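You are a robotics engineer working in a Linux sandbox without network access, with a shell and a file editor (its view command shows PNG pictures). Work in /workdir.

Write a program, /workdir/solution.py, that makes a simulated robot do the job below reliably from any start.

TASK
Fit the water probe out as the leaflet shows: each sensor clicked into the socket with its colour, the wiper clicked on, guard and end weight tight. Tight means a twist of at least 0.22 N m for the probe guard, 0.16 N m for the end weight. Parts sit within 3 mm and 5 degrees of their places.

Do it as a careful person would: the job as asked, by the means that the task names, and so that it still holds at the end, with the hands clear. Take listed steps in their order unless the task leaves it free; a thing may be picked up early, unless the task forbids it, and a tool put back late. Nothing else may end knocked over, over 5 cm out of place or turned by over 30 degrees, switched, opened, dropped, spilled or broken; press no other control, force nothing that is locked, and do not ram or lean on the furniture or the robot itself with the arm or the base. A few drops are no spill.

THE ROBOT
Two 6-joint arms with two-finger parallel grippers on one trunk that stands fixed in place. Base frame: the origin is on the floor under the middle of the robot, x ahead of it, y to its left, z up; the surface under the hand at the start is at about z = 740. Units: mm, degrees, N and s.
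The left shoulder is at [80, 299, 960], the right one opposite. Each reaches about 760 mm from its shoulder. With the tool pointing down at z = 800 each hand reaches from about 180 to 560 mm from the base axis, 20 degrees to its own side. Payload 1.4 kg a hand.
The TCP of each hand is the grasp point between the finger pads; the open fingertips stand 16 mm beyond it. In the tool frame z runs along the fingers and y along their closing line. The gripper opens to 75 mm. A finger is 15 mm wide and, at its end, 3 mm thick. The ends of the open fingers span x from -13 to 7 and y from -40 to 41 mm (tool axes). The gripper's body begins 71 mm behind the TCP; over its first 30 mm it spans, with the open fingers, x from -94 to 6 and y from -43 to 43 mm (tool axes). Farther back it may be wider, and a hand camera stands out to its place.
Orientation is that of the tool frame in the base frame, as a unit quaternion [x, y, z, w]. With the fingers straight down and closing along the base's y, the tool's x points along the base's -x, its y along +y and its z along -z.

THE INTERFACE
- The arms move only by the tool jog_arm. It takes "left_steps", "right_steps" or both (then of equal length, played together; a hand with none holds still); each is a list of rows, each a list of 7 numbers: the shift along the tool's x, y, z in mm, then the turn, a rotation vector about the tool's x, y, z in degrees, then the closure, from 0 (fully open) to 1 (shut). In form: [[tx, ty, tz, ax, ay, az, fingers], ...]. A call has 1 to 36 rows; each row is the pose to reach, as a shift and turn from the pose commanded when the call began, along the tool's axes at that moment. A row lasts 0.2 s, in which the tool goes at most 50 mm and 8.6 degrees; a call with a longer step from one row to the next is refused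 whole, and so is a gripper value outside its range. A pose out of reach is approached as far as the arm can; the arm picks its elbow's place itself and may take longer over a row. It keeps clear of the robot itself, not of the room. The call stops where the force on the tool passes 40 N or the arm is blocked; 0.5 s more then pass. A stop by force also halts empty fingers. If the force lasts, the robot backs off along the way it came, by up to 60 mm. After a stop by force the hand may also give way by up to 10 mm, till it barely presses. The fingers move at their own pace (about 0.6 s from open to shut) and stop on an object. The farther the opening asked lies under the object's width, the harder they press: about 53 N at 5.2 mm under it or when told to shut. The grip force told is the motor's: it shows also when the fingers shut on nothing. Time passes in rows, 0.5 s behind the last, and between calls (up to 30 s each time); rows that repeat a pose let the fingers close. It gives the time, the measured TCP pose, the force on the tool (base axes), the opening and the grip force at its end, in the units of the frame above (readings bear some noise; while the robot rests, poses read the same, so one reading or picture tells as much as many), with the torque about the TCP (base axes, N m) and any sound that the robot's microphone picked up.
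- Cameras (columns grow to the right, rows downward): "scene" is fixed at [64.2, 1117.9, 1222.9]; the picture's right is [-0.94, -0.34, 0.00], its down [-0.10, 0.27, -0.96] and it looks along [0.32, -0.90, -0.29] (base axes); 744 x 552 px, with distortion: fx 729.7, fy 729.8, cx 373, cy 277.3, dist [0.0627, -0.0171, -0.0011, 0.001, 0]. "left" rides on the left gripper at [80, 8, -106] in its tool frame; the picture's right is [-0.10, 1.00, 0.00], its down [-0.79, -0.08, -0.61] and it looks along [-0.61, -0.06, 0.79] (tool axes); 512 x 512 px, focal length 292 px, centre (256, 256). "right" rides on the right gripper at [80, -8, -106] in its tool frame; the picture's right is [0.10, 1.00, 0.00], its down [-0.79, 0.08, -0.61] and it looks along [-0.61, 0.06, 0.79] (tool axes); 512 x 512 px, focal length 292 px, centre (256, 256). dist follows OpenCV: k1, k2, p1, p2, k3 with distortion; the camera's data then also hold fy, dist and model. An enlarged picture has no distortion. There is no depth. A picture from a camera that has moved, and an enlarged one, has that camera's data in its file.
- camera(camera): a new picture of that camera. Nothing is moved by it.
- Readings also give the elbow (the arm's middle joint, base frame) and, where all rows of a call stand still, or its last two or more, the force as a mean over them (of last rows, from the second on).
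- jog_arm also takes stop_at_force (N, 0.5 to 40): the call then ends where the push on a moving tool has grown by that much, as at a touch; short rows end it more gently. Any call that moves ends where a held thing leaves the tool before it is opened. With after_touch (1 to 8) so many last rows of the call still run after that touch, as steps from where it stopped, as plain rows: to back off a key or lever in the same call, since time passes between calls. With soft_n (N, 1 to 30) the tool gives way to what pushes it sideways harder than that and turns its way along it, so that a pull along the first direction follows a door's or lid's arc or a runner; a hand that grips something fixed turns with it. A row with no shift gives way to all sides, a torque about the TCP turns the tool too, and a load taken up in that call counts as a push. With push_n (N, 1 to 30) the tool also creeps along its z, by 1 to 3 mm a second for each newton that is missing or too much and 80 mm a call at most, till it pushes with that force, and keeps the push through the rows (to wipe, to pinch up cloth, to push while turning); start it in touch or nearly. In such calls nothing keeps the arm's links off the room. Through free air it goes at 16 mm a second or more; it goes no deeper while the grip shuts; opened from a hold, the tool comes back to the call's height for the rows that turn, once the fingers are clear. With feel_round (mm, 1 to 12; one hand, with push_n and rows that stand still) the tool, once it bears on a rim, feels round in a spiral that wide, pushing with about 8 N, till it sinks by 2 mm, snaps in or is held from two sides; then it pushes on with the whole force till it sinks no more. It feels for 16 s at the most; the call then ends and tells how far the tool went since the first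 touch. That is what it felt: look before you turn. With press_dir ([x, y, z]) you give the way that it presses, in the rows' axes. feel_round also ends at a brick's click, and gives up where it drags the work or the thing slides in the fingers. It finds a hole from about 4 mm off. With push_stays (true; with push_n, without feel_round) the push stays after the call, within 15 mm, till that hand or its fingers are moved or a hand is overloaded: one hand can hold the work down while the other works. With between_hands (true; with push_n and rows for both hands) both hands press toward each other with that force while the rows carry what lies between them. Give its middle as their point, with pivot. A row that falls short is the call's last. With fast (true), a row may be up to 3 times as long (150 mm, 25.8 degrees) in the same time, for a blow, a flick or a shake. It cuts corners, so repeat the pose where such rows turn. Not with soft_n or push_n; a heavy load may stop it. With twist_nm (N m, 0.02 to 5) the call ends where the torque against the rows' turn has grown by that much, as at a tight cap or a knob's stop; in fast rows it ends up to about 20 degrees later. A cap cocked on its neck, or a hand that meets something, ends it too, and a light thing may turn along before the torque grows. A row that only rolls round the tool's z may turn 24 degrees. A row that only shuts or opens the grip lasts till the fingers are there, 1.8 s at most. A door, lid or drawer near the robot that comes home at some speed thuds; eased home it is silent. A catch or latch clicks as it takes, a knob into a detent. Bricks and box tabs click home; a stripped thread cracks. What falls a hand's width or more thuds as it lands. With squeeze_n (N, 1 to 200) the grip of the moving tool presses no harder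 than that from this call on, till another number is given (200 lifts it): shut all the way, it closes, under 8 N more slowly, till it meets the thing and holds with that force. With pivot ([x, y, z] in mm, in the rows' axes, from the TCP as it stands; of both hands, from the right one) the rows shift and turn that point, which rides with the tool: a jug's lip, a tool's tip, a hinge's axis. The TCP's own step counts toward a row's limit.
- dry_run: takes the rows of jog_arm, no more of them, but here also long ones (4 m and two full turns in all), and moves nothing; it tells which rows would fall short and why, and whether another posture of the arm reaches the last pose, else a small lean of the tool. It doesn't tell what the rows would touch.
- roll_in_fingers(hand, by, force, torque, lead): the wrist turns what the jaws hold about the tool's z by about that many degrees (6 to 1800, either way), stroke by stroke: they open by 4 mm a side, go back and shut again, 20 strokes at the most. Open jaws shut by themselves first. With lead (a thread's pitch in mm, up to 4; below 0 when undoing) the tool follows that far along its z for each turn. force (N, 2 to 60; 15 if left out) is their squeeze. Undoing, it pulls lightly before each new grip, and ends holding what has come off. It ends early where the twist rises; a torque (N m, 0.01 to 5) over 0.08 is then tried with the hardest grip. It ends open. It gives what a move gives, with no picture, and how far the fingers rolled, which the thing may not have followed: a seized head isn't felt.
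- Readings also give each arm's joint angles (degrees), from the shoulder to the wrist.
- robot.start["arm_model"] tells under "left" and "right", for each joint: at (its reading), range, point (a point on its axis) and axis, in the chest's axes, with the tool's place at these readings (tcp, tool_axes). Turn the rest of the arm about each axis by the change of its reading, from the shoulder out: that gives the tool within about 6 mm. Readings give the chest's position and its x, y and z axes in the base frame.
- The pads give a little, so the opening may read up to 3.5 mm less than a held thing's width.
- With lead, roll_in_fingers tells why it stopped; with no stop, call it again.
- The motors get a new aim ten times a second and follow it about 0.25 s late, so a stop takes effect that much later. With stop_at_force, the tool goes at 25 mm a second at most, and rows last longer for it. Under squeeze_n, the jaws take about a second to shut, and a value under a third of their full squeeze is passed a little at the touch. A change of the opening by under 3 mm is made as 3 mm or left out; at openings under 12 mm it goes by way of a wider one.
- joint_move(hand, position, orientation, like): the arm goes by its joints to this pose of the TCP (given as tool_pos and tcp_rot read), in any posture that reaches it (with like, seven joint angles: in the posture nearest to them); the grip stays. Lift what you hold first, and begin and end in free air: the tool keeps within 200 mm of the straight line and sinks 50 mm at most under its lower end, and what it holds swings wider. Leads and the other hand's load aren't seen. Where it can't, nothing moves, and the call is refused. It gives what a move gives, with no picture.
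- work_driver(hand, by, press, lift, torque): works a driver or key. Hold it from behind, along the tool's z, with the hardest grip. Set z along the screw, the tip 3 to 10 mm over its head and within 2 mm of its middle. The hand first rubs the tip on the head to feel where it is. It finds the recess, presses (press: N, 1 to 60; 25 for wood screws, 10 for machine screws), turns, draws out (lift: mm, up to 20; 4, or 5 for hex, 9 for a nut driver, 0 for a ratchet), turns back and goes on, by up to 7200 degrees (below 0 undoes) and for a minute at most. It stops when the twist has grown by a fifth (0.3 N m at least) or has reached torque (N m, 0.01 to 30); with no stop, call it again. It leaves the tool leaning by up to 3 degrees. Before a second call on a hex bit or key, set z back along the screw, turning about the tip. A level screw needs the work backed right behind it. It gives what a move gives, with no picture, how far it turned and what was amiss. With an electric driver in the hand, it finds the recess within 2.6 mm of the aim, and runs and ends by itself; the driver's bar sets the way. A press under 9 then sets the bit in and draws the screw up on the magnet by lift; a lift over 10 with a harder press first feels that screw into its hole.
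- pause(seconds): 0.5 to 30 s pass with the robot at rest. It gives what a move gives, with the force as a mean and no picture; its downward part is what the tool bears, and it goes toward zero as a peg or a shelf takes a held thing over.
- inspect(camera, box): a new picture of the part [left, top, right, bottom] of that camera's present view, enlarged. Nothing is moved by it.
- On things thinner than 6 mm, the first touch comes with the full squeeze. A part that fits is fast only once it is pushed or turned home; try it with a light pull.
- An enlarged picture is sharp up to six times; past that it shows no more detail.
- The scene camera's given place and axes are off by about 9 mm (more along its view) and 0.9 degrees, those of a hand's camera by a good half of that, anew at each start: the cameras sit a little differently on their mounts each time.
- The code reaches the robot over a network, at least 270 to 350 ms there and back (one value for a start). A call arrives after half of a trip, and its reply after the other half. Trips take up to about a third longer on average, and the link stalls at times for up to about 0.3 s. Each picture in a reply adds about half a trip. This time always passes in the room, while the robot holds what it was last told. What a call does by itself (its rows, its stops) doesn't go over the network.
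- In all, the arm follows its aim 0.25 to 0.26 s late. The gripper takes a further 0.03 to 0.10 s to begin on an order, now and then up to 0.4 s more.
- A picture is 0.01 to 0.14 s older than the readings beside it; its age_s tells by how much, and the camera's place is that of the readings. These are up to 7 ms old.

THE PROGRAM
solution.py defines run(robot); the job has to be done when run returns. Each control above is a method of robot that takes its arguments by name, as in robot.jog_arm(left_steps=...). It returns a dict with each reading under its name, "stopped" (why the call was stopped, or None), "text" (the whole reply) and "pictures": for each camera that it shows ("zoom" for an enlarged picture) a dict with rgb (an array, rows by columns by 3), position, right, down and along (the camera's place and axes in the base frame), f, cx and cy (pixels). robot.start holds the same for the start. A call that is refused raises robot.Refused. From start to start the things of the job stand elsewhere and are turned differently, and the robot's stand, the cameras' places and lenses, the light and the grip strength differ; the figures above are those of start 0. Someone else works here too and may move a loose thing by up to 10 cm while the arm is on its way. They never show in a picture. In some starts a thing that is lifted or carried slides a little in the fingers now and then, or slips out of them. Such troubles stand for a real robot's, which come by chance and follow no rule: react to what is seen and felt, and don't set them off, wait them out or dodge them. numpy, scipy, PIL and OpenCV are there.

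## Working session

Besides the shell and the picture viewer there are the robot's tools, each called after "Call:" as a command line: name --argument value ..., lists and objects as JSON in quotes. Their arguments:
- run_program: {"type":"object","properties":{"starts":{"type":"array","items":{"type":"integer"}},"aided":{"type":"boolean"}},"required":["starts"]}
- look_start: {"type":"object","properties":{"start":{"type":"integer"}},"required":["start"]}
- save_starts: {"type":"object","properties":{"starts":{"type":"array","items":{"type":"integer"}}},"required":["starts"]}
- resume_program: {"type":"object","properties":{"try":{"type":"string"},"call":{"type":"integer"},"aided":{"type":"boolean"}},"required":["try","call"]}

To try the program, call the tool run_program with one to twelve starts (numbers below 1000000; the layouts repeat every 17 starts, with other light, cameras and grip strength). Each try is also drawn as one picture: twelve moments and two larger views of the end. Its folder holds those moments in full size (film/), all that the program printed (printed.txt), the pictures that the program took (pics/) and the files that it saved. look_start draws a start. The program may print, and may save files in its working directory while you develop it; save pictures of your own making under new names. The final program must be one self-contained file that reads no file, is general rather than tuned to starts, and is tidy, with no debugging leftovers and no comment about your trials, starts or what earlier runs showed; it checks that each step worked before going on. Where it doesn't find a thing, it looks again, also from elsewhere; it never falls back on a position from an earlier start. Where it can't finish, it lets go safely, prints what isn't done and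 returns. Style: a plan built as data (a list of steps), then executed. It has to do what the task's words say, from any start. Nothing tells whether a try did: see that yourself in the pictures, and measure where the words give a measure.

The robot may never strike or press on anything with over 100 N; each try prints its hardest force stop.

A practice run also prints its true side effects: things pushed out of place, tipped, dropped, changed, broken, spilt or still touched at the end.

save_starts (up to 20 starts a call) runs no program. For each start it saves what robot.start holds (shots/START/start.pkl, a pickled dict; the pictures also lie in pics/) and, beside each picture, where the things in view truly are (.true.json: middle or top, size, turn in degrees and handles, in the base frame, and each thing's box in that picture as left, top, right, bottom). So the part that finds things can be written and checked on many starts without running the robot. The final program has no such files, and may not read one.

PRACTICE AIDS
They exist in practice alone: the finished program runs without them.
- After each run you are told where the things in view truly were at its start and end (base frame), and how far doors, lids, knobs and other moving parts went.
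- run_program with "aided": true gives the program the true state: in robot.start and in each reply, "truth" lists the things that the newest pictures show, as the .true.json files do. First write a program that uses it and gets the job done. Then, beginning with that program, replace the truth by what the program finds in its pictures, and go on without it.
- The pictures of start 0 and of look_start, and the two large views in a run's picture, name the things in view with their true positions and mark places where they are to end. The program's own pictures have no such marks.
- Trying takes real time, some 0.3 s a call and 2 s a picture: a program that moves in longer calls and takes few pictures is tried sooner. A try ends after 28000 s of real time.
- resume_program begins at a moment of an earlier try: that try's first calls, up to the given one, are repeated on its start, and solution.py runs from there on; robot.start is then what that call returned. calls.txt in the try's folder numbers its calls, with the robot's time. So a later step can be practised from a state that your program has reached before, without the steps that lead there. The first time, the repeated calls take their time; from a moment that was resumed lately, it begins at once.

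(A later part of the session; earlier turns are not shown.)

```bash
cd /workdir && cat src/a_geom.py src/c_parts.py src/e_arm.py
```

```text
import contextlib
import copy
import functools
import itertools

import cv2
import numpy as np
from scipy.linalg import block_diag
from scipy.optimize import least_squares
from scipy.sparse.csgraph import dijkstra
from scipy.spatial import ConvexHull
from scipy.spatial.transform import Rotation

# ------------------------------------------------------------------ geometry
# A pose is a 4 x 4 matrix; lengths are in mm and angles in degrees.

EX, EY, UP = np.eye(3)


def vec(*values):
    return np.array(values, float)


def norm(v):
    return float(np.linalg.norm(v))


def unit(v):
    return np.asarray(v, float) / max(norm(v), 1e-9)


def heading(azimuth):
    return vec(np.cos(np.radians(azimuth)), np.sin(np.radians(azimuth)), 0)


def azimuth_of(v):
    return float(np.degrees(np.arctan2(v[1], v[0])))


def wrap(angle):
    return (angle + 180) % 360 - 180


def angle_between(a, b):
    return float(np.degrees(np.arccos(np.clip(unit(a) @ unit(b), -1, 1))))


def rotation(rotvec):
    return cv2.Rodrigues(np.radians(np.asarray(rotvec, float)))[0]


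def rotvec_of(matrix):
    return Rotation.from_matrix(matrix[:3, :3]).as_rotvec(degrees=True)


def swing(a, b):
    """The smallest turn that takes direction a to direction b, as a rotation vector."""
    axis = np.cross(a, b)
    if norm(axis) < 1e-6:
        axis = np.cross(a, EX if abs(unit(a)[0]) < 0.9 else EY)
    return unit(axis) * angle_between(a, b)


def pose(position=(0, 0, 0), axes=np.eye(3)):
    result = np.eye(4)
    result[:3, :3], result[:3, 3] = axes, position
    return result


def inv(p):
    return pose(-p[:3, :3].T @ p[:3, 3], p[:3, :3].T)


def apply(p, points):
    return np.asarray(points, float) @ p[:3, :3].T + p[:3, 3]


def shifted(p, shift):
    return pose(shift) @ p


def turned(p, rotvec, about):
    r = rotation(rotvec)
    return pose(about - r @ about, r) @ p


def along(p, z):
    """The point at height z on the z axis of a pose."""
    return p[:3, 3] + z * p[:3, 2]


def line_of(a, b, stride, turn):
    """Poses from a (left out) to b, in steps of no more than stride (mm) and turn (degrees)."""
    shift, rotvec = b[:3, 3] - a[:3, 3], rotvec_of(b @ inv(a))
    count = max(1, int(np.ceil(max(norm(shift) / stride, norm(rotvec) / turn))))
    return [pose(a[:3, 3] + share * shift, rotation(share * rotvec) @ a[:3, :3])
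            for share in np.arange(1, count + 1) / count]


def upright(position, azimuth=0):
    return pose(position, rotation(UP * azimuth))


def pointing(position, axis):
    return pose(position, rotation(swing(UP, axis)))


def pitched(position, azimuth, pitch):
    """A tool pose with a level closing line, the fingers raised from straight down toward the azimuth."""
    z = heading(azimuth) * np.sin(np.radians(pitch)) - UP * np.cos(np.radians(pitch))
    y = heading(azimuth + 90)
    return pose(position, np.column_stack([np.cross(y, z), y, z]))


# ------------------------------------------------------------------ the kit
# Every part has its origin at the foot of its axis, with z up as it is fitted.

TABLE = 740.0
CUES = {"red": unit((2, -1, -1)), "blue": unit((-1, -0.15, 1.15)), "yellow": unit((1, 0.7, -1.7)),
        "green": unit((-1.2, 1.6, -0.4)), "orange": unit((1, 0, -1))}
DARK = unit((-1, -1, -1))
COLOURS = ("blue", "red", "green", "yellow")
PROBE_HEIGHT = 110.0
SOCKETS = {colour: 16.6 * heading(45 + 90 * k)[:2] for k, colour in enumerate(COLOURS)}


def probe_shape(turned_parts=True):
    """The probe in its clamp; the origin is the middle of the face with the sockets."""
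    shape = Shape()
    shape.flank(24.5, -23, -12, DARK).circle(24.55, -0.15, DARK, facing=-1).solid(Tube(24.5, -25, -0.3))
    shape.circle(24.5, -25.05, CUES["blue"], (1, -1), facing=1)
    shape.flank(29, -63, -27, CUES["blue"]).circle(29, -64.4, CUES["blue"], (-1, 1), facing=1)
    shape.flank(37.1, -100, -66).circle(37.1, -100.7, facing=1)
    shape.solid(Tube(29, -64.4, -25)).solid(Tube(37.1, -100.7, -64.4))
    if turned_parts:
        for colour, at in SOCKETS.items():
            shape.circle(7.77, 0, CUES[colour], (-1, 0), at).circle(4.8, 0, CUES[colour], (1, 0), at)
        shape.rectangle((-69.3, 69.3), (-49.7, 49.7), -100.7)
        shape.solid(box((-69.3, 69.3), (-49.7, 49.7), (-110, -100.7))).solid(box((-25, 12), (-58, -30), (-95, -64)))
    return shape


def holder_shape():
    return Shape().block((-115, 115), (-28, 28), (0, 25.7), NO_CUE)


def leaflet_shape():
    """A card that leans back along its y: the lower part of its outline, and its grey panel."""
    shape, up = Shape(4), unit((0, 140, 262))
    for (left, right), (low, high), cue in (((-210, 210), (0, 110), NO_CUE), ((105, 196), (31, 96), DARK)):
        a, b, c, d = (vec(x, -95, 3) + rise * up for x, rise in ((left, high), (left, low), (right, low), (right, high)))
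        shape.line(a, b, cue, EX).line(b, c, cue, up).line(c, d, cue, -EX)
    shape.line(d, a, DARK, -up)
    return shape.solid(Hull([(x, y, z) for x in (-209, 209) for y, z in ((-95, 0), (96, 0), (46, 264))]))


def plug_shape():
    """The brass plug at the foot of a sensor or of the wiper shaft."""
    shape = Shape(1.0).flank(3.83, 2, 11.5, CUES["yellow"]).circle(3.72, 0.8, CUES["yellow"], (-1, 1), facing=1)
    return shape.circle(6, 12, inner=(-1, 1), facing=1).solid(Tube(3.7, 0.8, 12))


def sensor_shape(colour):
    shape, cue = plug_shape(), CUES[colour]
    shape.flank(6, 13, 34).flank(5.92, 35, 69, cue).circle(5.92, 34.3, cue, (-1, 1), facing=1)
    if colour in ("green", "yellow"):
        shape.circle(5.92, 69.7, cue, (0, -1), facing=1).flank(6, 70, 75).solid(Tube(5.9, 69, 78))
    else:
        shape.circle(5.92, 69.4, cue, (-1, -1), facing=-1).solid(Tube(4.2, 69, 78))
    return shape.solid(Tube(5.9, 12, 69))


def shaft_shape():
    shape = plug_shape().flank(6, 13, 92).circle(6, 94, facing=-1).flank(3, 95, 100)
    return shape.solid(Tube(5.95, 12, 94)).solid(Tube(3, 94, 102))


def brush_shape():
    """A hub with an arm along x, under which the bristles hang."""
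    shape = Shape(0.7).flank(7, 15.5, 26).circle(7, 14.92, inner=(-1, 1), facing=1).circle(7, 24, DARK, (0, 1), facing=1)
    shape.circle(6.11, 27.95, facing=-1).solid(Tube(6.98, 14.92, 27)).solid(Tube(6.09, 27, 27.95))
    shape.cushion((6, 20.47), (-3.43, 3.43), (16.92, 25.9), joined=[(0, 0)])
    return shape.cushion((10.63, 20.14), (-2.7, 2.7), (0.13, 16.92), joined=[(2, 1)])


def ring_shape():
    shape, cue = Shape(), CUES["orange"]
    shape.flank(30, 1, 10, cue).circle(30, 0, cue, (-1, 1), facing=1).circle(30, 11, cue, (-1, -1), facing=-1)
    shape.circle(25.3, 1, cue, (1, 1), facing=-1).circle(25.3, 9.9, cue, (1, -1), facing=1)
    return shape.solid(Tube(30, 0, 11, bore=26.5))


def guard_shape():
    """Two bands joined by bars; the top one is the longer and has the narrower bore."""
    shape = Shape().solid(Tube(28.87, 0, 100, bore=25)).solid(Tube(28.87, 100, 132, bore=22))
    for low, high in ((0, 26), (100, 132)):
        shape.flank(28.87, low + 1, high - 1).circle(28.87, low, inner=(-1, 1)).circle(28.87, high, inner=(-1, -1))
    return shape.circle(25, 0).circle(22, 132)


def weight_shape():
    shape = Shape().flank(27.85, 9, 17).circle(27.85, 8.25, inner=(-1, 1)).circle(27.85, 18.3, facing=-1)
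    shape.circle(25.9, 20.9).flank(20.45, 1.5, 7).circle(19.1, 0, inner=(-1, 1))
    shape.blank = [radius * heading(azimuth) + 21 * UP for radius in (4, 9, 14) for azimuth in range(0, 360, 30)]
    return shape.solid(Tube(27.82, 8.25, 18.3)).solid(Tube(25.87, 18.3, 20.9)).solid(Tube(19.07, 0, 8.25))


@functools.cache
def finger_shape(gap):
    """The gripper in the tool frame."""
    shape = Shape(0.6)
    for side in (-1, 1):
        def at(*points):
            return [(x, side * (gap / 2 + y), z) for x, y, z in points]
        shape.line(*at((5.8, 3.22, 13), (5.8, 6.31, -4)), DARK, -side * EY)
        shape.line(*at((6, 6.79, -10), (5.8, 17.79, -36)), DARK, -side * EY)
        shape.line(*at((-7.8, -0.3, 12), (-46, 2.05, -30)), DARK, side * EY)
        shape.line(*at((4.9, 0.6, 15.75), (6.5, 2, 14.06)), DARK, -UP)
        tip = [(x, y, 16) for x in (6, -7) for y in (0, 2.8)]
        knee = [(x, y, -9) for x in (6, -27) for y in (0.5, 6.8)]
        root = [(x, y, -62) for x in (6, -75) for y in (2, 28)]
        shape.solid(Hull(at(*tip, *knee))).solid(Hull(at(*knee, *root)))
    return shape.solid(box((-94, 6), (-45, 45), (-101, -62)))


# ------------------------------------------------------------------ arms

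UPPER_ARM, FOREARM, WRIST_LINK = 264.0, 252.2, 74.0
WRIST_IN_TOOL = vec(-44, 0, -166)
STIFFNESS = vec(6, 6.9, 6, 0.35, 0.25, 0.16)
OFFSET_SPREAD = vec(0.3, 0.8, 1, 2.5, 2.5, 2.5, 10, 10)


def arm_base(side):
    return vec(60, 300 * side, 960)


def arm_posture(side, tools, offsets=np.zeros(6)):
    """For each tool pose, how many degrees the joints keep from their limits (below 0: out of reach),
    and the places of shoulder, elbow, wrist pitch joint and wrist."""
    def dot(a, b):
        return (a * b).sum(1)

    tools = np.reshape(tools, (-1, 4, 4))
    wrist, fingers = tools[:, :3, :3] @ WRIST_IN_TOOL + tools[:, :3, 3], tools[:, :3, 2]
    out = (wrist - arm_base(side)) * (1, 1, 0)
    out /= np.linalg.norm(out, axis=1, keepdims=True)
    across = np.cross(UP, out)
    yaw = np.arcsin(dot(fingers, across).clip(-0.9999, 0.9999))
    link = (fingers - np.sin(yaw)[:, None] * across) / np.cos(yaw)[:, None]
    level_x = np.cross(across, link)
    roll = np.arctan2(dot(np.cross(level_x, tools[:, :3, 0]), fingers), dot(level_x, tools[:, :3, 0]))
    shoulder, joint = arm_base(side) + 20 * out, wrist - WRIST_LINK * link
    span, rise = dot(joint - shoulder, out), (joint - shoulder)[:, 2]
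    cosine = (span ** 2 + rise ** 2 - UPPER_ARM ** 2 - FOREARM ** 2) / (2 * UPPER_ARM * FOREARM)
    bend = np.arccos(cosine.clip(-1, 1))
    lean = np.arctan2(span, rise) - np.arctan2(FOREARM * np.sin(bend), UPPER_ARM + FOREARM * np.cos(bend))
    elbow = shoulder + UPPER_ARM * (out * np.sin(lean)[:, None] + UP * np.cos(lean)[:, None])
    pitch = np.arctan2(dot(link, out), link[:, 2]) - lean - bend
    azimuth, lean, bend, pitch, yaw, roll = np.degrees([np.arctan2(out[:, 1], out[:, 0]), lean, bend, pitch, yaw, roll])
    spare = np.array([120 - abs(azimuth), lean + 45, np.minimum(bend - 12, 157 - bend),
                      88 - abs(wrap(pitch - 13.76)), 80 - abs(yaw), 118 - abs(roll)]) - abs(offsets[:6, None])
    return np.minimum(spare.min(0), 1000 * (1 - cosine) - 12), (shoulder, elbow, joint, wrist)


def joint_lines(side, tool):
    """A point on each joint's axis, and the axes, from the shoulder out."""
    shoulder, elbow, joint, wrist = (place[0] for place in arm_posture(side, tool)[1])
    across = unit(np.cross(UP, shoulder - arm_base(side)))
    return (np.array([arm_base(side), shoulder, elbow, joint, wrist, wrist]),
            np.array([UP, across, across, across, np.cross(unit(wrist - joint), across), tool[:3, 2]]))


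def jacobian(side, tool, point):
    """How a point that rides with the tool shifts (mm) and turns (degrees) for a degree of each joint."""
    places, axes = joint_lines(side, tool)
    return np.hstack([np.radians(np.cross(axes, point - places)), axes]).T


def give(side, tool, force):
    """How the command has to lead the tool (shift and turn) for the soft joints to push with this force."""
    moves = jacobian(side, tool, tool[:3, 3])
    return moves @ (np.degrees(moves[:3].T @ force) / 1000 / STIFFNESS)


class Trouble(Exception):
    """A step did not work out."""


class Hand:
    """One arm with its gripper and camera. offsets are what the joints and the base's x and y truly have more
    than they read; mount corrects the camera's place on the fingers; aim is the commanded pose; load names what the
    fingers hold, held is its pose in the tool frame and width the opening that it left them."""

    def __init__(self, link, name):
        self.link, self.name, self.side = link, name, 1 if name == "left" else -1
        self.closure, self.mount, self.offsets = 0.0, np.eye(4), np.zeros(8)
        self.aim, self.sightings = self.tool, []
        self.load, self.held, self.grip, self.origin, self.width = None, None, None, None, 0

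    def read(self, key):
        return self.link.reading[f"{self.name}_{key}"]

    @property
    def tool_as_read(self):
        return pose(self.read("tool_pos"), Rotation.from_quat(self.read("tcp_rot")).as_matrix())

    @property
    def tool(self):
        return self.truly(self.tool_as_read)

    def truly(self, tool):
        for place, axis, offset in reversed([*zip(*joint_lines(self.side, tool), self.offsets)]):
            tool = turned(tool, offset * axis, place)
        return shifted(tool, (*self.offsets[6:], 0))

    def as_read(self, tool):
        read = tool
        for _ in range(3):
            read = read @ inv(self.truly(read)) @ tool
        return read

    @property
    def gap(self):
        return self.read("finger_gap")

    @property
    def force(self):
        return vec(*self.read("wrist_force"))

    @property
    def load_pose(self):
        return self.tool @ self.held

    def height_over(self, seat):
        return (inv(seat) @ self.load_pose)[2, 3]

    def off(self, seat):
        """How far the load is beside its seat's axis, at its foot or its middle, and how far above the seat."""
        foot, middle = apply(inv(seat) @ self.load_pose, [(0, 0, 0), KINDS[self.load].middle * UP])
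        return max(norm(foot[:2]), norm(middle[:2]) - 2), foot[2]

    def twist_about(self, point):
        """The torque (N m) on the tool about the vertical through the point."""
        return self.read("wrist_torque")[2] + np.cross(self.tool[:3, 3] - point, self.force)[2] / 1000

    def send(self, path, **options):
        """One call through these commanded poses. Returns why it ended short, or None."""
        back = inv(self.as_read(self.aim))
        steps = [back @ self.as_read(goal) for goal in path]
        rows = [[float(x) for x in (*step[:3, 3], *rotvec_of(step), self.closure)] for step in steps]
        reply = self.link.call("jog_arm", **{f"{self.name}_steps": rows}, **options)
        stopped = reply["stopped"] or ("out of reach" if "out of reach" in reply["text"] else None)
        self.aim = self.tool if stopped else path[-1]
        if self.load and self.gap < 0.6 * self.width:
            name, self.load = self.load, None
            raise Trouble(f"the {name} slipped out of the fingers")
        return stopped

    def move(self, *goals, stride=30, turn=7, rest=0, **options):
        """Takes the command through these poses."""
        path = [step for a, b in zip((self.aim, *goals), goals) for step in line_of(a, b, stride, turn)]
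        path += path[-1:] * rest
        for first in range(0, len(path), 36):
            stopped = self.send(path[first:first + 36], **options)
            if stopped:
                return stopped
        return None

    def go(self, *goals, **options):
        """Takes the unloaded tool through these poses, making up for how it trails the command."""
        self.aim = self.tool
        return self.move(*goals, **options)

    def ease_off(self):
        """Takes the command back to the tool, which then barely presses."""
        self.move(shifted(self.tool, -1.5 * UP), stride=10)

    def set_gap(self, gap, **options):
        self.closure = float(np.clip(1 - gap / 75, 0, 1))
        return self.move(self.aim, rest=1, **options)

    def view(self, around, border=8):
        """A picture from this hand, enlarged to the given points."""
        return self.placed(self.link.zoom(self.name, self.lens(), around, border))

    def wide_view(self):
        """The half of the picture that the fingers leave free, at twice the detail."""
        width, height = (int(x) for x in self.lens().size)
        halves = [self.link.call("inspect", camera=self.name, box=[left, 0, left + width // 2, height // 2])
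                  ["pictures"]["zoom"] for left in (0, width // 2)]
        left, right = (half["rgb"].astype(float) for half in halves)
        gain = np.median((left[:, -2:] + 1) / (right[:, :2] + 1), axis=(0, 1))
        return self.placed(View({**halves[0], "rgb": np.hstack([left, right * gain]).clip(0, 255)}))

    def placed(self, view):
        lens = self.lens()
        view.pose, view.blockers = lens.pose, lens.blockers
        return view

    def lens(self, tool=None):
        """The start picture's camera, put where the camera is now or would be at this tool pose."""
        view, tool = copy.copy(self.link.first_views[self.name]), self.tool if tool is None else tool
        view.pose = tool @ self.mount @ self.link.first_mounts[self.name]
        view.blockers = [Body(finger_shape(round(self.gap)), tool)]
        return view

    def measure_mount(self):
        """Corrects the camera's place by where it sees the fingers. Returns the agreement."""
        view = self.view(apply(self.tool, [(0, y, z) for y in (-48, 48) for z in (-35, 25)]))
        view.blockers = []
        fingers = Body(finger_shape(self.gap), self.tool, slack(8, 0.3))
        score = settle(view, fingers, 16, depths=(-18, -12, -6, 0, 6, 12, 18))
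        if score > 0.6:
            self.mount = inv(fingers.pose) @ self.tool @ self.mount
        return score


class Link:
    """The robot's interface, with its latest readings."""

    def __init__(self, robot):
        self.robot, self.reading, self.sounds = robot, robot.start, ""
        self.first_views = {name: View(picture) for name, picture in robot.start["pictures"].items()}
        self.hands = [Hand(self, name) for name in ("left", "right")]
        self.first_mounts = {hand.name: inv(hand.tool) @ self.first_views[hand.name].pose for hand in self.hands}

    def call(self, control, **arguments):
        reply = getattr(self.robot, control)(**arguments)
        if "left_tool_pos" in reply:
            self.reading = reply
            self.sounds += str(reply.get("heard", ""))
        return reply

    def heard_click(self):
        """Whether a catch was heard to take, and not to pop open since."""
        return any(sound in self.sounds.rpartition("pop")[2] for sound in ("snap", "click"))

    def heard_pop(self):
        return "pop" in self.sounds and not self.heard_click()

    def reconcile(self, hand, seen):
        """Takes one more sighting of the fixed, upright probe and finds the joint offsets that make all
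        sightings agree. Returns the probe's pose."""
        hand.sightings.append((hand.tool_as_read, inv(hand.tool) @ seen))
        probe = upright((*seen[:2, 3], TABLE + PROBE_HEIGHT), azimuth_of(seen[:3, 0]))
        for _ in range(3):
            rows, errors = [], []
            for k, one in enumerate(self.hands):
                for read, relative in one.sightings:
                    at, row = one.truly(read) @ relative, np.zeros((6, 19))
                    row[:, 8 * k:8 * k + 8] = np.hstack([jacobian(one.side, one.truly(read), at[:3, 3]), np.eye(6, 2)])
                    row[[0, 1, 5], [16, 17, 18]] = -1
                    weight = np.repeat([1, 4], 3) / (0.5 + norm(relative[:3, 3]) / 200)
                    rows.append(weight[:, None] * row)
                    errors.append(weight * np.r_[at[:3, 3] - probe[:3, 3], rotvec_of(at @ inv(probe))])
                rows.append(np.eye(19)[8 * k:8 * k + 8] / OFFSET_SPREAD[:, None])
                errors.append(one.offsets / OFFSET_SPREAD)
            change = np.linalg.lstsq(np.vstack(rows), -np.concatenate(errors), rcond=None)[0]
            probe = nudged(probe, vec(change[16], change[17], 0, 0, 0, change[18]))
            for k, one in enumerate(self.hands):
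                one.offsets = one.offsets + change[8 * k:8 * k + 8]
        for one in self.hands:
            one.aim = one.tool
        return probe

    def zoom(self, camera, lens, around, border):
        pixels = lens.project(around).reshape(-1, 2)
        low, high = (np.clip(end, 0, lens.size) for end in (pixels.min(0) - border, pixels.max(0) + border))
        half = lens.size / 2 * np.clip(((high - low) / lens.size).max(), 1 / 6, 1)
        middle = np.clip((low + high) / 2, half, lens.size - half)
        window = [int(round(x)) for x in (*(middle - half), *(middle + half))]
        return View(self.call("inspect", camera=camera, box=window)["pictures"]["zoom"])
```

```bash
cd /workdir && cat src/f_room.py src/g_kit.py src/i_plan.py
```

```text
# ------------------------------------------------------------------ moving among the things

SAFE = 16.0


def hand_balls(gap):
    """Balls (x, y, z, radius) in the tool frame that cover the fingers, the gripper and its camera."""
    balls = []
    for z in (16, 10, 3, -4, -12, -22, -34, -48, -62):
        depth, thickness = 13 + 0.87 * (16 - z), np.interp(-z, (-16, 9, 62), (2.8, 6.8, 28))
        balls += [(x, side * (gap / 2 + y), z, 0) for x in np.linspace(6, 6 - depth, 3 + int(depth / 30))
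                  for y in (0, thickness) for side in (-1, 1)]
    balls += [(x, y, z, 8) for x in np.linspace(2, -90, 5) for y in np.linspace(-42, 42, 5) for z in (-68, -98)]
    balls += [(x, 0, -132 + 0.2 * x, 13) for x in (10, 30, 50)]
    balls += [(x, y, z, 9) for x, z in ((95, -123), (82, -109), (70, -120)) for y in (-20, 20)]
    return np.array(balls + [(84, 0, -111, 13), (-44, 0, -130, 42), (-44, 0, -166, 46)], float)


def trunk_shape():
    """The robot's own platform with the feet of its arms."""
    shape = Shape().solid(box((-150, 175), (-460, 460), (810, 893)))
    return shape.solid(Tube(60, 893, 1060, (60, 300))).solid(Tube(60, 893, 1060, (60, -300)))


class Room:
    """What stands where, by name."""

    def __init__(self, things):
        self.things = things

    def others(self, *names):
        return [body for name, body in self.things.items() if name not in names]

    def but(self, *names):
        return Room({name: body for name, body in self.things.items() if name not in names})

    def plus(self, name, body):
        return Room({**self.things, name: body})

    def screened(self, point, eyes):
        """For each eye, whether something stands in or close to its line of sight to the point."""
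        return np.any([body.shape.hides(apply(inv(body.pose), point), apply(inv(body.pose), eyes), 5)
                       for body in self.things.values()], axis=0)

    def clearance(self, hand, tools, gap, load=None):
        """For each tool pose: how far arm, hand and load (points in the tool frame) keep from the things,
        how far from the table, and the joints' spare degrees."""
        tools = np.reshape(tools, (-1, 4, 4))
        spare, (_, elbow, joint, wrist) = arm_posture(hand.side, tools, hand.offsets)
        balls = hand_balls(gap)
        if load is not None:
            balls = np.vstack([balls, np.column_stack([load, np.zeros(len(load))])])
        arm = np.stack([(wrist + joint) / 2, *(joint + share * (elbow - joint) for share in (0, 0.2, 0.4, 0.6))], axis=1)
        points = np.hstack([balls[:, :3] @ tools[:, :3, :3].transpose(0, 2, 1) + tools[:, None, :3, 3], arm])
        radii = np.r_[balls[:, 3], np.full(arm.shape[1], 46)]
        room = np.full(points.shape[:2], 99.0)
        for body in self.things.values():
            skin = apply(body.pose, body.shape.skin())
            near = ((points > skin.min(0) - 80) & (points < skin.max(0) + 80)).all(2) & (spare > 0)[:, None]
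            if near.any():
                room[near] = np.minimum(room[near], body.shape.distance(apply(inv(body.pose), points[near])))
        return (room - radii).min(1), (points[..., 2] - radii).min(1) - TABLE, spare

    def ease(self, hand, tools, gap, load=None):
        """How comfortable each tool pose is; below 0 it cannot be taken."""
        room, height, spare = self.clearance(hand, tools, gap, load)
        worst = np.min([room - 1, height - 0.5, spare - 3], axis=0)
        return np.where(worst < 0, worst, np.minimum(3 * np.minimum(room, 6) + 0.5 * np.minimum(spare, 25), 1.5 * spare))

    def route(self, hand, goal, gap, load=None):
        """Poses that lead the tool to the goal in straight, free lines, or None."""
        ends = [hand.tool, goal]
        nodes = ends + [shifted(end, lift * UP - back * unit((end[:3, 3] - arm_base(hand.side)) * (1, 1, 0)))
                        for end in ends for lift, back in ((30, 0), (70, 0), (130, 0), (20, 60), (80, 80), (160, 90))]
        nodes += [pitched(arm_base(hand.side) + out * heading(azimuth) + rise * UP, azimuth, pitch)
                  for azimuth in range(-60, 61, 30) for out, rise, pitch in ((300, -30, 20), (320, 110, 50))]
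        room, height, spare = self.clearance(hand, nodes, gap, load)
        room = np.minimum(np.minimum(room, height), SAFE)
        usable = (room > room[:2].min() - 0.5) & (spare > 3)
        usable[:2] = True
        length = np.array([[norm(a[:3, 3] - b[:3, 3]) + 2 * norm(rotvec_of(a @ inv(b))) + 20 for b in nodes]
                           for a in nodes]) * np.outer(usable, usable)
        checked = set()
        while True:
            before = dijkstra(length, indices=1, return_predecessors=True)[1]
            chain = [0]
            while chain[-1] > 1 or len(chain) == 1:
                chain.append(before[chain[-1]])
            if chain[-1] < 0:
                return None
            for a, b in set(zip(chain, chain[1:])) - checked:
                path = line_of(nodes[a], nodes[b], 8, 3)
                ways = np.linalg.norm(np.array(path)[:, None, :3, 3] - np.array(nodes)[[a, b], :3, 3], axis=2)
                needed = np.minimum((room[[a, b]] + 0.2 * (ways - 40).clip(0)).min(1) - 1.5, SAFE - 1.5)
                free, above, slack_left = self.clearance(hand, path, gap, load)
                if (np.minimum(free, above) < needed).any() or slack_left.min() < min(2, spare[a] - 1, spare[b] - 1):
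                    length[a, b] = length[b, a] = 0
                checked.add((a, b))
            if all(length[a, b] for a, b in zip(chain, chain[1:])):
                return [nodes[k] for k in chain[1:]]


# ------------------------------------------------------------------ the things and how they are handled

LEAFLET, HOLDER, PROBE = "leaflet", "sensor holder", "probe"
RING, SHAFT, BRUSH, GUARD, WEIGHT = "bumper ring", "wiper shaft", "wiper brush", "probe guard", "end weight"
SENSORS = [f"{colour} sensor" for colour in COLOURS]
PARTS = [RING, *SENSORS, SHAFT, BRUSH, GUARD, WEIGHT]
LOOSE = [HOLDER, *PARTS, LEAFLET]


def standing(azimuths=(0,), height=0):
    return [upright(UP * (TABLE + height), azimuth) for azimuth in azimuths]


def lying(radius, length, step):
    return [pointing(UP * (TABLE + radius) - length / 2 * heading(azimuth), heading(azimuth))
            for azimuth in range(0, 180, step)]


class Grip:
    """A way to hold a part: its point at this height, over the spot (x, y), lies between the pads, depth beyond
    the TCP. The fingers are raised by pitch from pointing down its axis. cost ranks the grips."""

    def __init__(self, height, pitch, opening, depth=11.5, azimuth=0, spot=(0, 0), cost=0):
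        self.tool = pitched(vec(*spot, height), azimuth, pitch) @ pose((-1, 0, -depth))
        self.opening, self.cost = opening, cost


class Kind:
    """A kind of thing. rests are its poses on the table and stowed those in the holder; a search tries them
    every grain (mm), by the outline of its cue."""

    def __init__(self, shape, rests, grain, cue=None, stowed=()):
        self.shape, self.rests, self.grain, self.cue, self.stowed = shape, rests, grain, cue, stowed
        self.middle = (shape.skin().min(0) + shape.skin().max(0)) / 2


class Part(Kind):
    """A thing to be fitted. seat is its place on the probe. On its way down it enters something narrow at each of
    the gates, below blind it hides the probe from the camera, it is let down to rest without force, and the fingers
    leave it at let_go (all in mm above the seat).
    It can be fitted with any of its grips, and carried with those of carries too. A round part may be
    held and seated at any turn about its axis."""

    def __init__(self, *kind, seat, gates, rest, grips, carries=(), let_go=0, blind=0, squeeze=200, is_round=True):
        super().__init__(*kind)
        self.seat, self.gates, self.rest, self.let_go, self.blind = seat, gates, rest, let_go, blind
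        self.grips, self.carries, self.squeeze, self.is_round = grips, [*grips, *carries], squeeze, is_round
        self.spins = [upright((0, 0, 0), spin) for spin in (range(0, 360, 5) if is_round else [0])]


class Screw(Part):
    """A part that is screwed home with one of its wrenches (grips) till the twist (N m) is reached."""

    def __init__(self, *kind, twist, wrenches, **part):
        super().__init__(*kind, **part)
        self.twist, self.wrenches = twist, wrenches


def rod(shape, length, cue, socket, height, gates):
    """A sensor or the wiper shaft. The shallow grips take it from the table."""
    deep = [Grip(height, pitch, 25, 8, cost=abs(pitch - 48) / 3) for pitch in (48, 40, 58)]
    shallow = [Grip(height - 7, pitch, 25, depth, cost=pitch / 6) for pitch, depth in ((50, 17), (60, 15.6), (72, 14))]
    across = [Grip(length / 2, way * (90 + lean), 25, 11.7 + abs(lean) / 8)
              for way in (-1, 1) for lean in (0, -20, 20, -40, 40)]
    return Part(shape, lying(6, length, 10) + standing(height=-0.8) + standing(height=25), 4, cue, standing(height=4),
                seat=pose((*socket, -12)), gates=gates, rest=1, grips=deep + shallow, carries=across)


KINDS = {
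    PROBE: Kind(probe_shape(False), standing(height=PROBE_HEIGHT), 8, CUES["blue"]),
    LEAFLET: Kind(leaflet_shape(), standing(range(-140, -20, 4)), 10),
    HOLDER: Kind(holder_shape(), standing(range(0, 180, 8)), 9, DARK),
    RING: Part(ring_shape(), standing(), 5, CUES["orange"], seat=pose((0, 0, -25)), gates=[25], rest=21, let_go=22,
               squeeze=25, grips=[Grip(11.9, pitch, 22, spot=(0, side * 27.6), cost=abs(pitch - 45) / 1.5)
                                  for pitch in (45, 50, 54, 35) for side in (-1, 1)]),
    **{name: rod(sensor_shape(colour), 78, CUES[colour], SOCKETS[colour], 66, [12])
       for name, colour in zip(SENSORS, COLOURS)},
    SHAFT: rod(shaft_shape(), 102, None, (0, 0), 90, [78, 12]),
    BRUSH: Part(brush_shape(), [], 3, None, standing(range(0, 360, 15), 26), seat=upright((0, 0, 67.3), 180), gates=[7.8], rest=1, is_round=False,
                grips=[Grip(23, pitch, 34, 11, azimuth, cost=abs(wrap(2 * azimuth)) / 20)
                       for pitch in (48, 58) for azimuth in (0, -14, 14, 180)]
                + [Grip(23, pitch, 46, 11, azimuth, spot=(7, 0), cost=5) for pitch in (48, 58) for azimuth in (-90, 90)]),
    GUARD: Screw(guard_shape(), lying(29, 132, 12) + standing(), 8, DARK, seat=pose((0, 0, -14)), gates=[110, 80, 14],
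                 rest=6, blind=40, twist=0.22, wrenches=[Grip(15, 80, 75, 4), Grip(15, 75, 75, 5, cost=2)],
                 grips=[Grip(15, pitch, 75, depth, cost=abs(pitch - 80) / 4 + depth / 2 - 2)
                        for pitch in (60, 70, 80, 90, 100) for depth in (4, 9)],
                 carries=[Grip(height, pitch, 75, depth, cost=depth / 2) for height in (13, 114) for depth in (4, 11)
                          for pitch in (-130, -110, -90, -75, -67, -58, -45, 50, 70, 90, 110, 130)]),
    WEIGHT: Screw(weight_shape(), standing(), 4, None, seat=pose((0, 0, 110)), gates=[8], rest=6, twist=0.16,
                  wrenches=[Grip(19, 70, 75, 8), Grip(19, 80, 75, 8, cost=1), Grip(19, 60, 75, 9, cost=2)],
                  grips=[Grip(17, pitch, 75, cost=abs(pitch - 47) / 3) for pitch in (47, 52, 40)],
                  carries=[Grip(17, pitch, 75) for pitch in (30, 15, 0)]),
}
TAMPS = [Grip(21, pitch, 54, 16) for pitch in (35, 45, 55)]


# ------------------------------------------------------------------ choosing hands and grips

HANDY = 10


class Choice:
    """A hand, a grip and the tool pose that takes it, with how comfortable that is and where it is to lead."""

    def __init__(self, ease, hand, grip, tool, goal=None):
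        self.ease, self.hand, self.grip, self.tool, self.goal = ease, hand, grip, tool, goal


def backed(tools, back, lift):
    """Tool poses drawn back along the level part of the fingers, and lifted."""
    tools = np.array(tools)
    tools[..., :3, 3] += lift * UP - back * tools[..., :3, 2] * (1, 1, 0)
    return tools


def best_of(choices):
    return max((choice for choice in choices if choice.ease > 0), key=lambda choice: choice.ease, default=None)


def holding(room, hand, name, at, grip, lifts=(30, 60), in_sight=True, near=None):
    """The best way for this hand to hold the part with this grip at a pose, and to go up from there, turned little
    from the tool pose near. The arm is stiffest where the fingers point straight away from its base."""
    part, room = KINDS[name], room.but(name)
    tools = np.array([at @ spin @ grip.tool for spin in part.spins])
    tools = tools[(arm_posture(hand.side, tools, hand.offsets)[0] > 3) & (abs(tools[:, 2, 1]) < 0.6)]
    if near is not None:
        tools = tools[tools[:, :3, 1] @ near[:3, 1] > np.cos(np.radians(14))] if KINDS[name].is_round else tools
    if not len(tools):
        return Choice(-99, hand, grip, None)
    ease = room.plus(name, Body(part.shape, at)).ease(hand, tools, grip.opening)
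    for lift in lifts:
        free = ease > 0
        if free.any():
            ease[free] = np.minimum(ease[free], room.ease(hand, backed(tools[free], 0, lift), grip.opening))
    share = 1 - abs(tools[:, 2, 1]) - 0.3 * abs(tools[:, :3, 1] @ unit((at[:3, 3] - arm_base(hand.side)) * (1, 1, 0)))
    if in_sight:
        eyes = backed(tools, 25, 25) @ vec(80, 8 * hand.side, -106, 1)
        share *= np.where(room.screened(apply(at, part.middle) + 4 * UP, eyes[:, :3]), 0.3, 1)
    ease = np.where(ease > 0, ease * share, ease + share - 1)
    return Choice(ease.max(), hand, grip, tools[ease.argmax()])


def seating(room, hand, name, grip):
    part = KINDS[name]
    lowest = room.things[PROBE].pose @ part.seat @ pose((0, 0, part.let_go))
    return holding(room, hand, name, lowest, grip, (part.gates[0] / 2, part.gates[0] + 20), False)


def picks(room, hands, name, at, seatings):
    """The ways to take the part from this pose that also let it be fitted. seatings caches the latter."""
    for hand in hands:
        for grip in KINDS[name].grips:
            if (hand, grip) not in seatings:
                seatings[hand, grip] = seating(room, hand, name, grip).ease
            if seatings[hand, grip] > 0:
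                choice = holding(room, hand, name, at, grip)
                low, high = sorted((choice.ease, seatings[hand, grip]))
                choice.ease = low * (0.8 + high / 120) * (1 - grip.cost / 30)
                yield choice


def free_places(room, name, at, is_bare):
    """Poses on bare table in which the part keeps clear of the other things, the handiest first,
    each with the effort of getting there."""
    part, others = KINDS[name], room.others(name)
    middle = apply(at, part.middle)
    turns = range(-180, 180, 30) if not part.is_round or at[2, 2] < 0.5 else [0]
    moves = [(norm((x, y)) / 30 + abs(turn) / 60, vec(x, y, 0), turn)
             for x in range(-300, 101, 50) for y in range(-250, 251, 50) for turn in turns]
    for effort, shift, turn in sorted(moves, key=lambda move: move[0]):
        place = shifted(turned(at, turn * UP, middle), shift)
        skin = apply(place, part.shape.skin())
        if is_bare(skin).all() and all(body.shape.distance(apply(inv(body.pose), skin)).min() > 30 for body in others):
            yield place, effort


def stagings(room, hands, name, at, is_bare, seatings):
    """Ways to carry the part to a pose on the table from which it can be taken to be fitted."""
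    carries = [holding(room, hand, name, at, grip) for hand in hands for grip in KINDS[name].carries]
    carries = sorted((carry for carry in carries if carry.ease > 0), key=lambda carry: carry.grip.cost - carry.ease)
    for place, effort in free_places(room, name, at, is_bare) if carries else ():
        onward = best_of(picks(room, hands, name, place, seatings))
        if onward is None or onward.ease < HANDY:
            continue
        for carry in carries[:12]:
            tools = [shifted(place @ inv(at) @ carry.tool, lift * UP) for lift in (0, 30, 60)]
            ease = min(room.but(name).ease(carry.hand, tools, carry.grip.opening).min(), carry.ease, 1.4 * onward.ease)
            if ease > 0:
                yield Choice(ease * (1 - (carry.grip.cost + effort) / 50), carry.hand, carry.grip, carry.tool, place)


def sweeps(room, hands, name, working):
    """The ways to screw the part home: each with the tool pose at which a stroke begins, and the stroke's angle."""
    part, home = KINDS[name], room.things[PROBE].pose @ KINDS[name].seat
    room, seat = room.plus(name, Body(part.shape, home)), home[:3, 3]
    for hand in hands:
        for grip in part.wrenches:
            ahead = azimuth_of(seat - arm_base(hand.side))
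            tools = np.array([upright(seat, ahead + turn) @ grip.tool for turn in range(55, -56, -5)])
            ease = room.ease(hand, tools, 75)
            for least in (16, 6):
                edges = np.flatnonzero(np.diff(np.r_[0, ease > least, 0]))
                for first, end in zip(edges[::2], edges[1::2]):
                    angle = 5 * (end - 1 - first)
                    merit = angle - 90 + 4 * least - 5 * grip.cost + 15 * (hand is working)
                    yield Choice(merit, hand, grip, tools[first], angle)
```

```bash
cd /workdir && cat src/h_look.py src/j_handle.py
```

```text
# ------------------------------------------------------------------ finding the things

def lookout(hand, turn, out=210, pitch=25):
    """A pose from which the hand's camera overlooks the table, turned outward by so many degrees."""
    return pitched(arm_base(hand.side) + out * heading(turn * hand.side) + 115 * UP, turn * hand.side, pitch)


def around(body, margin=0):
    skin = apply(body.pose, body.shape.skin())
    return np.vstack([skin + margin * way for way in (*np.eye(3), *-np.eye(3))])


def levelled(at, middle):
    """The pose turned about its middle till its axis is upright or level, whichever is nearer."""
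    axis = np.sign(at[2, 2]) * UP if abs(at[2, 2]) > 0.7 else unit(at[:3, 2] * (1, 1, 0))
    return turned(at, swing(at[:3, 2], axis), apply(at, middle))


class Bench:
    """The two hands and what they know of the bench."""

    def __init__(self, robot):
        self.link, self.room = Link(robot), Room({"trunk": Body(trunk_shape(), pose())})
        self.hands, self.things, self.fitted = self.link.hands, self.room.things, []

    def miss(self, name):
        """Takes the thing off the list of what stands where. Returns its last pose."""
        return self.things.pop(name).pose

    def is_on_table(self, name):
        thing = self.things[name]
        return apply(thing.pose, thing.shape.skin())[:, 2].min() < TABLE + 3 and (
            name not in (*SENSORS, SHAFT) or thing.pose[2, 2] < 0.5)

    def travel(self, hand, goal, **options):
        """Takes the tool to the goal by a free way, after parking the other hand."""
        for other in self.hands:
            if other is not hand and norm(other.tool[:3, 3] - lookout(other, 50)[:3, 3]) > 20:
                self.drive(other, lookout(other, 50))
        self.drive(hand, goal, **options)

    def drive(self, hand, goal, **options):
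        load = None if hand.load is None else apply(hand.held, KINDS[hand.load].shape.skin())
        for _ in range(3):
            route = self.room.route(hand, goal, max(hand.gap, 75 * (1 - hand.closure)), load)
            if route is None:
                raise Trouble(f"the {hand.name} hand finds no free way")
            if not hand.go(*route, **options):
                return
        raise Trouble(f"the {hand.name} arm is held up")

    def overviews(self):
        """Pictures of the table from one lookout after another."""
        left, right = self.hands
        for hand, *place in ((left, -35), (left, 0), (right, -35), (right, 0), (right, -25, 370, 33),
                             (left, -25, 370, 33), (left, 35), (left, 10, 370, 33), (right, 10, 370, 33),
                             (right, 30), (right, -55, 330, 33), (left, -55, 330, 33)):
            self.travel(hand, lookout(hand, *place))
            yield hand, hand.wide_view()

    def sight_probe(self, hand, radius, depths=(0,)):
        """Looks at the probe, which also shows how the hand truly points."""
        probe = self.things[PROBE]
        seen = Body(probe.shape, probe.pose, slack(radius, radius / 6))
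        view = hand.view(around(Body(KINDS[PROBE].shape, probe.pose), radius / 2))
        view.blockers += self.room.others(PROBE)
        score = settle(view, seen, radius, depths=depths)
        dump("probe", view, [seen]); say("probe", round(score, 2), seen.pose[:3, 3])  # DEV
        if score > 0.6:
            probe.pose = self.link.reconcile(hand, seen.pose)
            say("offsets", hand.offsets, probe.pose[:3, 3], azimuth_of(probe.pose[:3, 0]))  # DEV
        return score > 0.6

    def find_probe(self):
        kind, shape = KINDS[PROBE], probe_shape()
        for hand, wide in self.overviews():
            found = scan(wide, kind.shape, kind.rests, (450, 100), 600, kind.grain, kind.cue)
            for score, at in itertools.islice(found, 3):
                if score < 0.25:
                    break
                body = Body(kind.shape, at, slack(25, 4))
                view = hand.view(around(body, 25))
                settle(view, body, 25, depths=(-45, -30, -15, 0, 15, 30, 45))
                trials = [Body(shape, body.pose @ upright((0, 0, 0), turn), slack(4, 5)) for turn in range(0, 360, 8)]
                body = max(trials, key=lambda trial: view.agreement(trial, within=1.2)[0])
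                score = settle(view, body, 4)
                dump("find", view, [body]); say("find probe", round(score, 2), body.pose[:3, 3])  # DEV
                if score > 0.7:
                    self.things[PROBE] = Body(shape, self.link.reconcile(hand, body.pose))
                    return
        raise Trouble("the probe is not to be seen")

    def get_bearings(self):
        """Finds the probe, and by it and by the fingers how each hand and its camera truly sit."""
        for hand in self.hands:
            for turn in (0, 25, -25, 50):
                self.drive(hand, lookout(hand, turn))
                if hand.measure_mount() > 0.6:
                    break
        self.find_probe()
        for hand in self.hands:
            for turn, pitch, back in ((0, 25, 200), (-35, 55, 30), (0, 40, 40), (35, 55, 30)):
                top = self.things[PROBE].pose[:3, 3]
                azimuth = azimuth_of(top - arm_base(hand.side)) + turn
                poses = [pitched(top + 90 * UP - (back + more) * heading(azimuth), azimuth, pitch - more / 8)
                         for more in range(0, 200, 20)]
                easy = self.room.ease(hand, poses, 75) > 22
                if easy.any():
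                    self.travel(hand, poses[easy.argmax()])
                    self.sight_probe(hand, 12 if len(hand.sightings) > 1 else 40, (-20, 0, 20))

    def is_clear(self, name, at, *but):
        """Whether the thing, at this pose, would keep out of the known things but these."""
        skins = [(body.shape, apply(inv(body.pose) @ at, KINDS[name].shape.skin())) for body in self.room.others(*but)]
        return all(shape.distance(skin).min() > -6 and norm(skin.mean(0) - shape.skin().mean(0)) > 22
                   for shape, skin in skins)

    def candidates(self, wide, name, fallen):
        """Places in this picture at which the thing may be. What belongs in the holder is looked for on the table
        only if it is the one that may have fallen."""
        kind, middle, holder = KINDS[name], self.things[PROBE].pose[:3, 3], self.things.get(HOLDER)

        def best(rests, middle, radius, is_possible):
            found = scan(wide, kind.shape, rests, middle, radius, kind.grain, kind.cue)
            likely = itertools.takewhile(lambda trial: trial[0] > 0.22, found)
            return itertools.islice((at for _, at in likely if is_possible(at)), 2)

        if holder and kind.stowed:
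            yield from best(kind.stowed, holder.pose[:3, 3], 110, lambda at: self.is_clear(name, at, HOLDER)
                            and (abs(inv(holder.pose) @ at)[:2, 3] < (105, 9)).all())
        if name == fallen or not kind.stowed:
            for _, rests in itertools.groupby(kind.rests, lambda at: name == fallen and round(at[2, 3])):
                yield from best(list(rests), middle, 480, lambda at: self.is_clear(name, at)
                                and wide.is_blank(Body(kind.shape, at)))

    def measure(self, view, name, at, radius, tilt, doubt=0.0):
        """Finds a thing within radius (mm) of this pose; one that lies may, with this doubt, point the other way.
        Returns the agreement, which counts less where little of it shows, and the pose."""
        kind, ways, trials = KINDS[name], [(0, 1)], []
        view.blockers += self.room.others(name)
        if abs(at[2, 2]) < 0.5 and doubt:
            ways = [(end + turn, weight) for end, weight in ((0, 1), (180, doubt)) for turn in (-10, -5, 0, 5, 10)]
        for turn, weight in ways:
            body = Body(kind.shape, turned(at, turn * UP, apply(at, kind.middle)),
                        slack((radius / 2, radius / 2, radius / 3), (tilt, tilt, 8)))
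            settle(view, body, radius, depths=(-radius / 2, 0, radius / 2))
            share, count = view.agreement(body)
            shown = count / max(len(view.outline(body, whole=True)[0]), 1)
            trials.append((weight * share * min(1, 2 * shown), body.pose))
        return max(trials, key=lambda trial: trial[0])

    def confirm(self, hand, name, at):
        """Looks closely at a place where a thing may be. Returns the agreement and the pose."""
        kind = KINDS[name]
        view = hand.view(around(Body(kind.shape, at), 2 * kind.grain))
        score, seen = self.measure(view, name, at, 2.5 * kind.grain, 1, doubt=1)
        rise = (apply(seen, kind.middle) - apply(at, kind.middle))[2]
        note("confirm", view, [Body(kind.shape, seen)], hand, name, round(score, 2), apply(seen, kind.middle).round(), round(rise), true_rel(name), at=at)  # DEV
        if score < 0.5 or abs(rise) > 12 or not view.is_blank(Body(kind.shape, seen)):
            return 0, at
        ray = view.outline(Body(kind.shape, seen))[0].mean(0) - view.eye
        seen = levelled(shifted(seen, -rise * ray / ray[2]), kind.middle)
        return score * self.is_clear(name, seen, HOLDER), seen

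    def search(self, names, fallen=None):
        """Looks over the table till these things are found beyond doubt, or there is nowhere left to look from."""
        best = dict.fromkeys(names, (0.55, None))
        for name in names:
            self.things.pop(name, None)
        for hand, wide in self.overviews():
            for name in (name for name in names if name not in self.things):
                wide.blockers[1:] = self.room.others()
                for at in self.candidates(wide, name, fallen):
                    best[name] = max(best[name], self.confirm(hand, name, at), key=lambda trial: trial[0])
                    if best[name][0] > 0.72 and name != fallen:
                        break
                if best[name][0] > 0.72 + 0.1 * (name == fallen):
                    self.things[name] = Body(KINDS[name].shape, best[name][1])
            if all(name in self.things for name in names):
                return
        self.things.update({name: Body(KINDS[name].shape, at) for name, (_, at) in best.items() if at is not None})

    def bare_table(self):
        """Charts where the table is bare, but for the known things. Returns a test for points over it."""
        spots = np.insert(10.0 * np.indices((90, 160)).reshape(2, -1).T - (0, 800), 2, TABLE, axis=1)
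        by_thing = np.any([body.shape.distance(apply(inv(body.pose), spots + 15 * UP)) < 30
                           for body in self.room.others("trunk")], axis=0)
        votes = np.where(by_thing, 99.0, -0.5)
        for _, wide in itertools.islice(self.overviews(), 10):
            pixels = wide.project(spots)
            shown = wide.contains(pixels, 8) & (wide.depth(spots) > 50) & ~wide.hidden(spots, self.room.others())
            votes += shown * np.where(wide.like_table(pixels), 1, -1)
        bare = cv2.erode((votes > 0).reshape(90, 160).astype(np.uint8), np.ones((7, 7)), borderValue=0)
        return lambda points: sample(bare, (points[None, :, 1::-1] + (800, 0)) / 10)[0] > 0


# ------------------------------------------------------------------ picking up and putting down

TOUCH = 4.5


class Handler(Bench):
    """Picks parts up, carries them and lets them down."""

    def reach(self, hand, goal, within=0.8, tries=3):
        """A short move. What friction leaves undone is made up for by coming once more from the same side."""
        run_up = shifted(goal, 8 * unit((hand.tool - goal)[:3, 3]))
        for again in range(tries):
            stopped = hand.go(run_up, run_up, goal, stride=8) if again else hand.go(goal, stride=10)
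            say("reach", again, (hand.tool - goal)[:3, 3])  # DEV
            if stopped or norm(hand.tool[:3, 3] - goal[:3, 3]) < within:
                return

    def lower(self, hand, goal, step=5):
        """Takes the command straight down to the goal. Ends at a touch: the tool stays behind, or the force grows."""
        hand.aim, before = hand.tool, hand.force
        while hand.aim[2, 3] > goal[2, 3] + 0.1:
            drift = (goal - hand.tool)[:3, 3] * (1, 1, 0)
            drop = min(step, hand.aim[2, 3] - goal[2, 3])
            if hand.move(shifted(hand.aim, 0.4 * drift - drop * UP), stride=4):
                return
            if hand.tool[2, 3] > hand.aim[2, 3] + TOUCH or norm(hand.force - before) > 15:
                return hand.ease_off()

    def look_at(self, hand, name, radius):
        """Measures a thing anew within radius (mm) of its place. Returns whether it is there."""
        thing = self.things[name]
        view = hand.view(around(thing, radius / 2))
        score, seen = self.measure(view, name, thing.pose, radius, 1.5, doubt=0.92 * (radius > 9))
        note("look", view, [Body(thing.shape, seen)], hand, name, round(score, 2), seen[:3, 3], (seen - thing.pose)[:3, 3], rotvec_of(seen @ inv(thing.pose)), true_rel(name))  # DEV
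        if score > 0.55:
            thing.pose = seen
        return score > 0.55

    def look_at_load(self, hand, view=None):
        """Measures how the load sits in the fingers, which it may have slid or swung in."""
        shape, tool = KINDS[hand.load].shape, hand.tool
        pinch, best = along(tool, 9), (0, None)
        for radius, swings in ((3, [0]), (12, range(-30, 31, 10))):
            if view is None or radius > 3:
                view = hand.view(around(Body(shape, hand.load_pose), 2 * radius - 6))
                view.blockers += self.room.others()
            for angle in swings:
                seen = Body(shape, turned(hand.load_pose, angle * tool[:3, 1], pinch))
                lever = np.eye(6)
                lever[:3, 3:] = np.radians(np.cross(np.eye(3), seen.pose[:3, 3] - pinch).T)
                seen.slack = lever @ slack((radius / 3, 0.3, radius / 3), (0.8, 3, 0.8), tool[:3, :3]) @ lever.T
                best = max(best, (settle(view, seen, radius), seen), key=lambda trial: trial[0])
            note("load", view, [best[1] or seen], hand, hand.load, round(best[0], 2), (inv(tool) @ (best[1] or seen).pose - hand.held)[:3, 3], rotvec_of(inv(tool) @ (best[1] or seen).pose @ inv(hand.held)))  # DEV
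            if best[0] > 0.5:
                hand.held = inv(tool) @ best[1].pose
                return

    def stand_off(self, choice, name, back, lift):
        """A pose back from the grip, with a free way to it, from which the camera sees the part well."""
        hand, thing = choice.hand, self.things[name]

        def merit(stand):
            way = self.room.ease(hand, line_of(choice.tool, stand, 10, 90), choice.grip.opening)
            lens = hand.lens(stand)
            seen = len(lens.outline(thing, self.room.others())[0]) / len(lens.outline(thing, whole=True)[0])
            return min(way.min(), 0) + min(way[-1], 15) / 15 + min(seen, 0.7) - (stand - choice.tool)[2, 3] / 300

        return max((backed(choice.tool, share * back, lift + more) for more in (0, 15, 40) for share in (1, 0.5, 0)),
                   key=merit)

    def pick(self, name, choice):
        hand, grip, part = choice.hand, choice.grip, KINDS[name]
        hand.closure = 1 - grip.opening / 75
        for radius, back, lift in ((25, 45, 60), (6, 25, 15)):
            self.travel(hand, self.stand_off(choice, name, back, lift))
            if not self.look_at(hand, name, radius):
                self.miss(name)
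                raise Trouble(f"the {name} is not where it was")
            choice = holding(self.room, hand, name, self.things[name].pose, grip, near=choice.tool)
            if choice.ease < -2.5:
                raise Trouble(f"the {name} cannot be reached")
        stand = hand.tool
        self.reach(hand, choice.tool)
        hand.set_gap(0, squeeze_n=part.squeeze)
        say("gripped", hand.gap, (inv(choice.tool) @ hand.tool)[:3, 3])  # DEV
        if hand.gap < 1.5:
            hand.set_gap(grip.opening, squeeze_n=200)
            hand.go(stand)
            raise Trouble(f"the fingers missed the {name}")
        miss = (inv(hand.tool) @ choice.tool)[:3, 3] * (1, 0, 1)
        hand.origin = self.miss(name)
        hand.held = shifted(inv(choice.tool) @ hand.origin, miss)
        hand.load, hand.grip, hand.width = name, grip, hand.gap
        line = hand.tool
        for lift in (12, 42):
            hand.go(shifted(line, lift * UP), stride=10)
        self.look_at_load(hand)

    def let_go(self, hand, at, opening=None):
        """Opens the fingers, leaving the load at this pose, and takes them away."""
        self.things[hand.load], hand.load = Body(KINDS[hand.load].shape, at), None
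        hand.set_gap(opening or hand.grip.opening, squeeze_n=200)
        self.withdraw(hand)

    def withdraw(self, hand):
        """Takes the open fingers away from what they are next to."""
        gap, tool = hand.gap, hand.tool
        aways = [backed(tool, back, lift) for back, lift in ((25, 20), (10, 30), (0, 30), (45, 5))]
        hand.go(max(aways, key=lambda away: self.room.ease(hand, line_of(tool, away, 10, 90), gap).round().sum()),
                stride=12)

    def put_down(self, hand, place):
        """Lets the load down on the table, in this pose."""
        goal = place @ inv(hand.held)
        self.travel(hand, shifted(goal, 40 * UP))
        self.look_at_load(hand)
        middle = KINDS[hand.load].middle
        level = levelled(hand.load_pose, middle)
        place = shifted(level, apply(place, middle) - apply(level, middle))
        goal = place @ inv(hand.held)
        self.reach(hand, shifted(goal, 10 * UP))
        self.lower(hand, shifted(goal, -8 * UP), step=3)
        hand.ease_off()
        self.let_go(hand, place)

    def take(self, name):
        """Picks the part up so that it can be fitted, after setting it down more handily if need be."""
        for hand in self.hands:
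            if hand.load == name:
                return hand
        seatings = {}
        for staged in range(3):
            at = self.things[name].pose
            choice = best_of(picks(self.room, self.hands, name, at, seatings))
            if choice is None or choice.ease < HANDY and not staged and self.is_on_table(name):
                ways = stagings(self.room, self.hands, name, at, self.bare_table(), seatings)
                choice = best_of(itertools.islice(ways, 40)) or choice
            if choice is None:
                break
            say("choice", name, choice.hand.name, KINDS[name].carries.index(choice.grip), round(choice.ease), choice.goal is not None)  # DEV
            self.pick(name, choice)
            if choice.goal is None:
                return choice.hand
            self.put_down(choice.hand, choice.goal)
        raise Trouble(f"neither hand can take the {name}")
```

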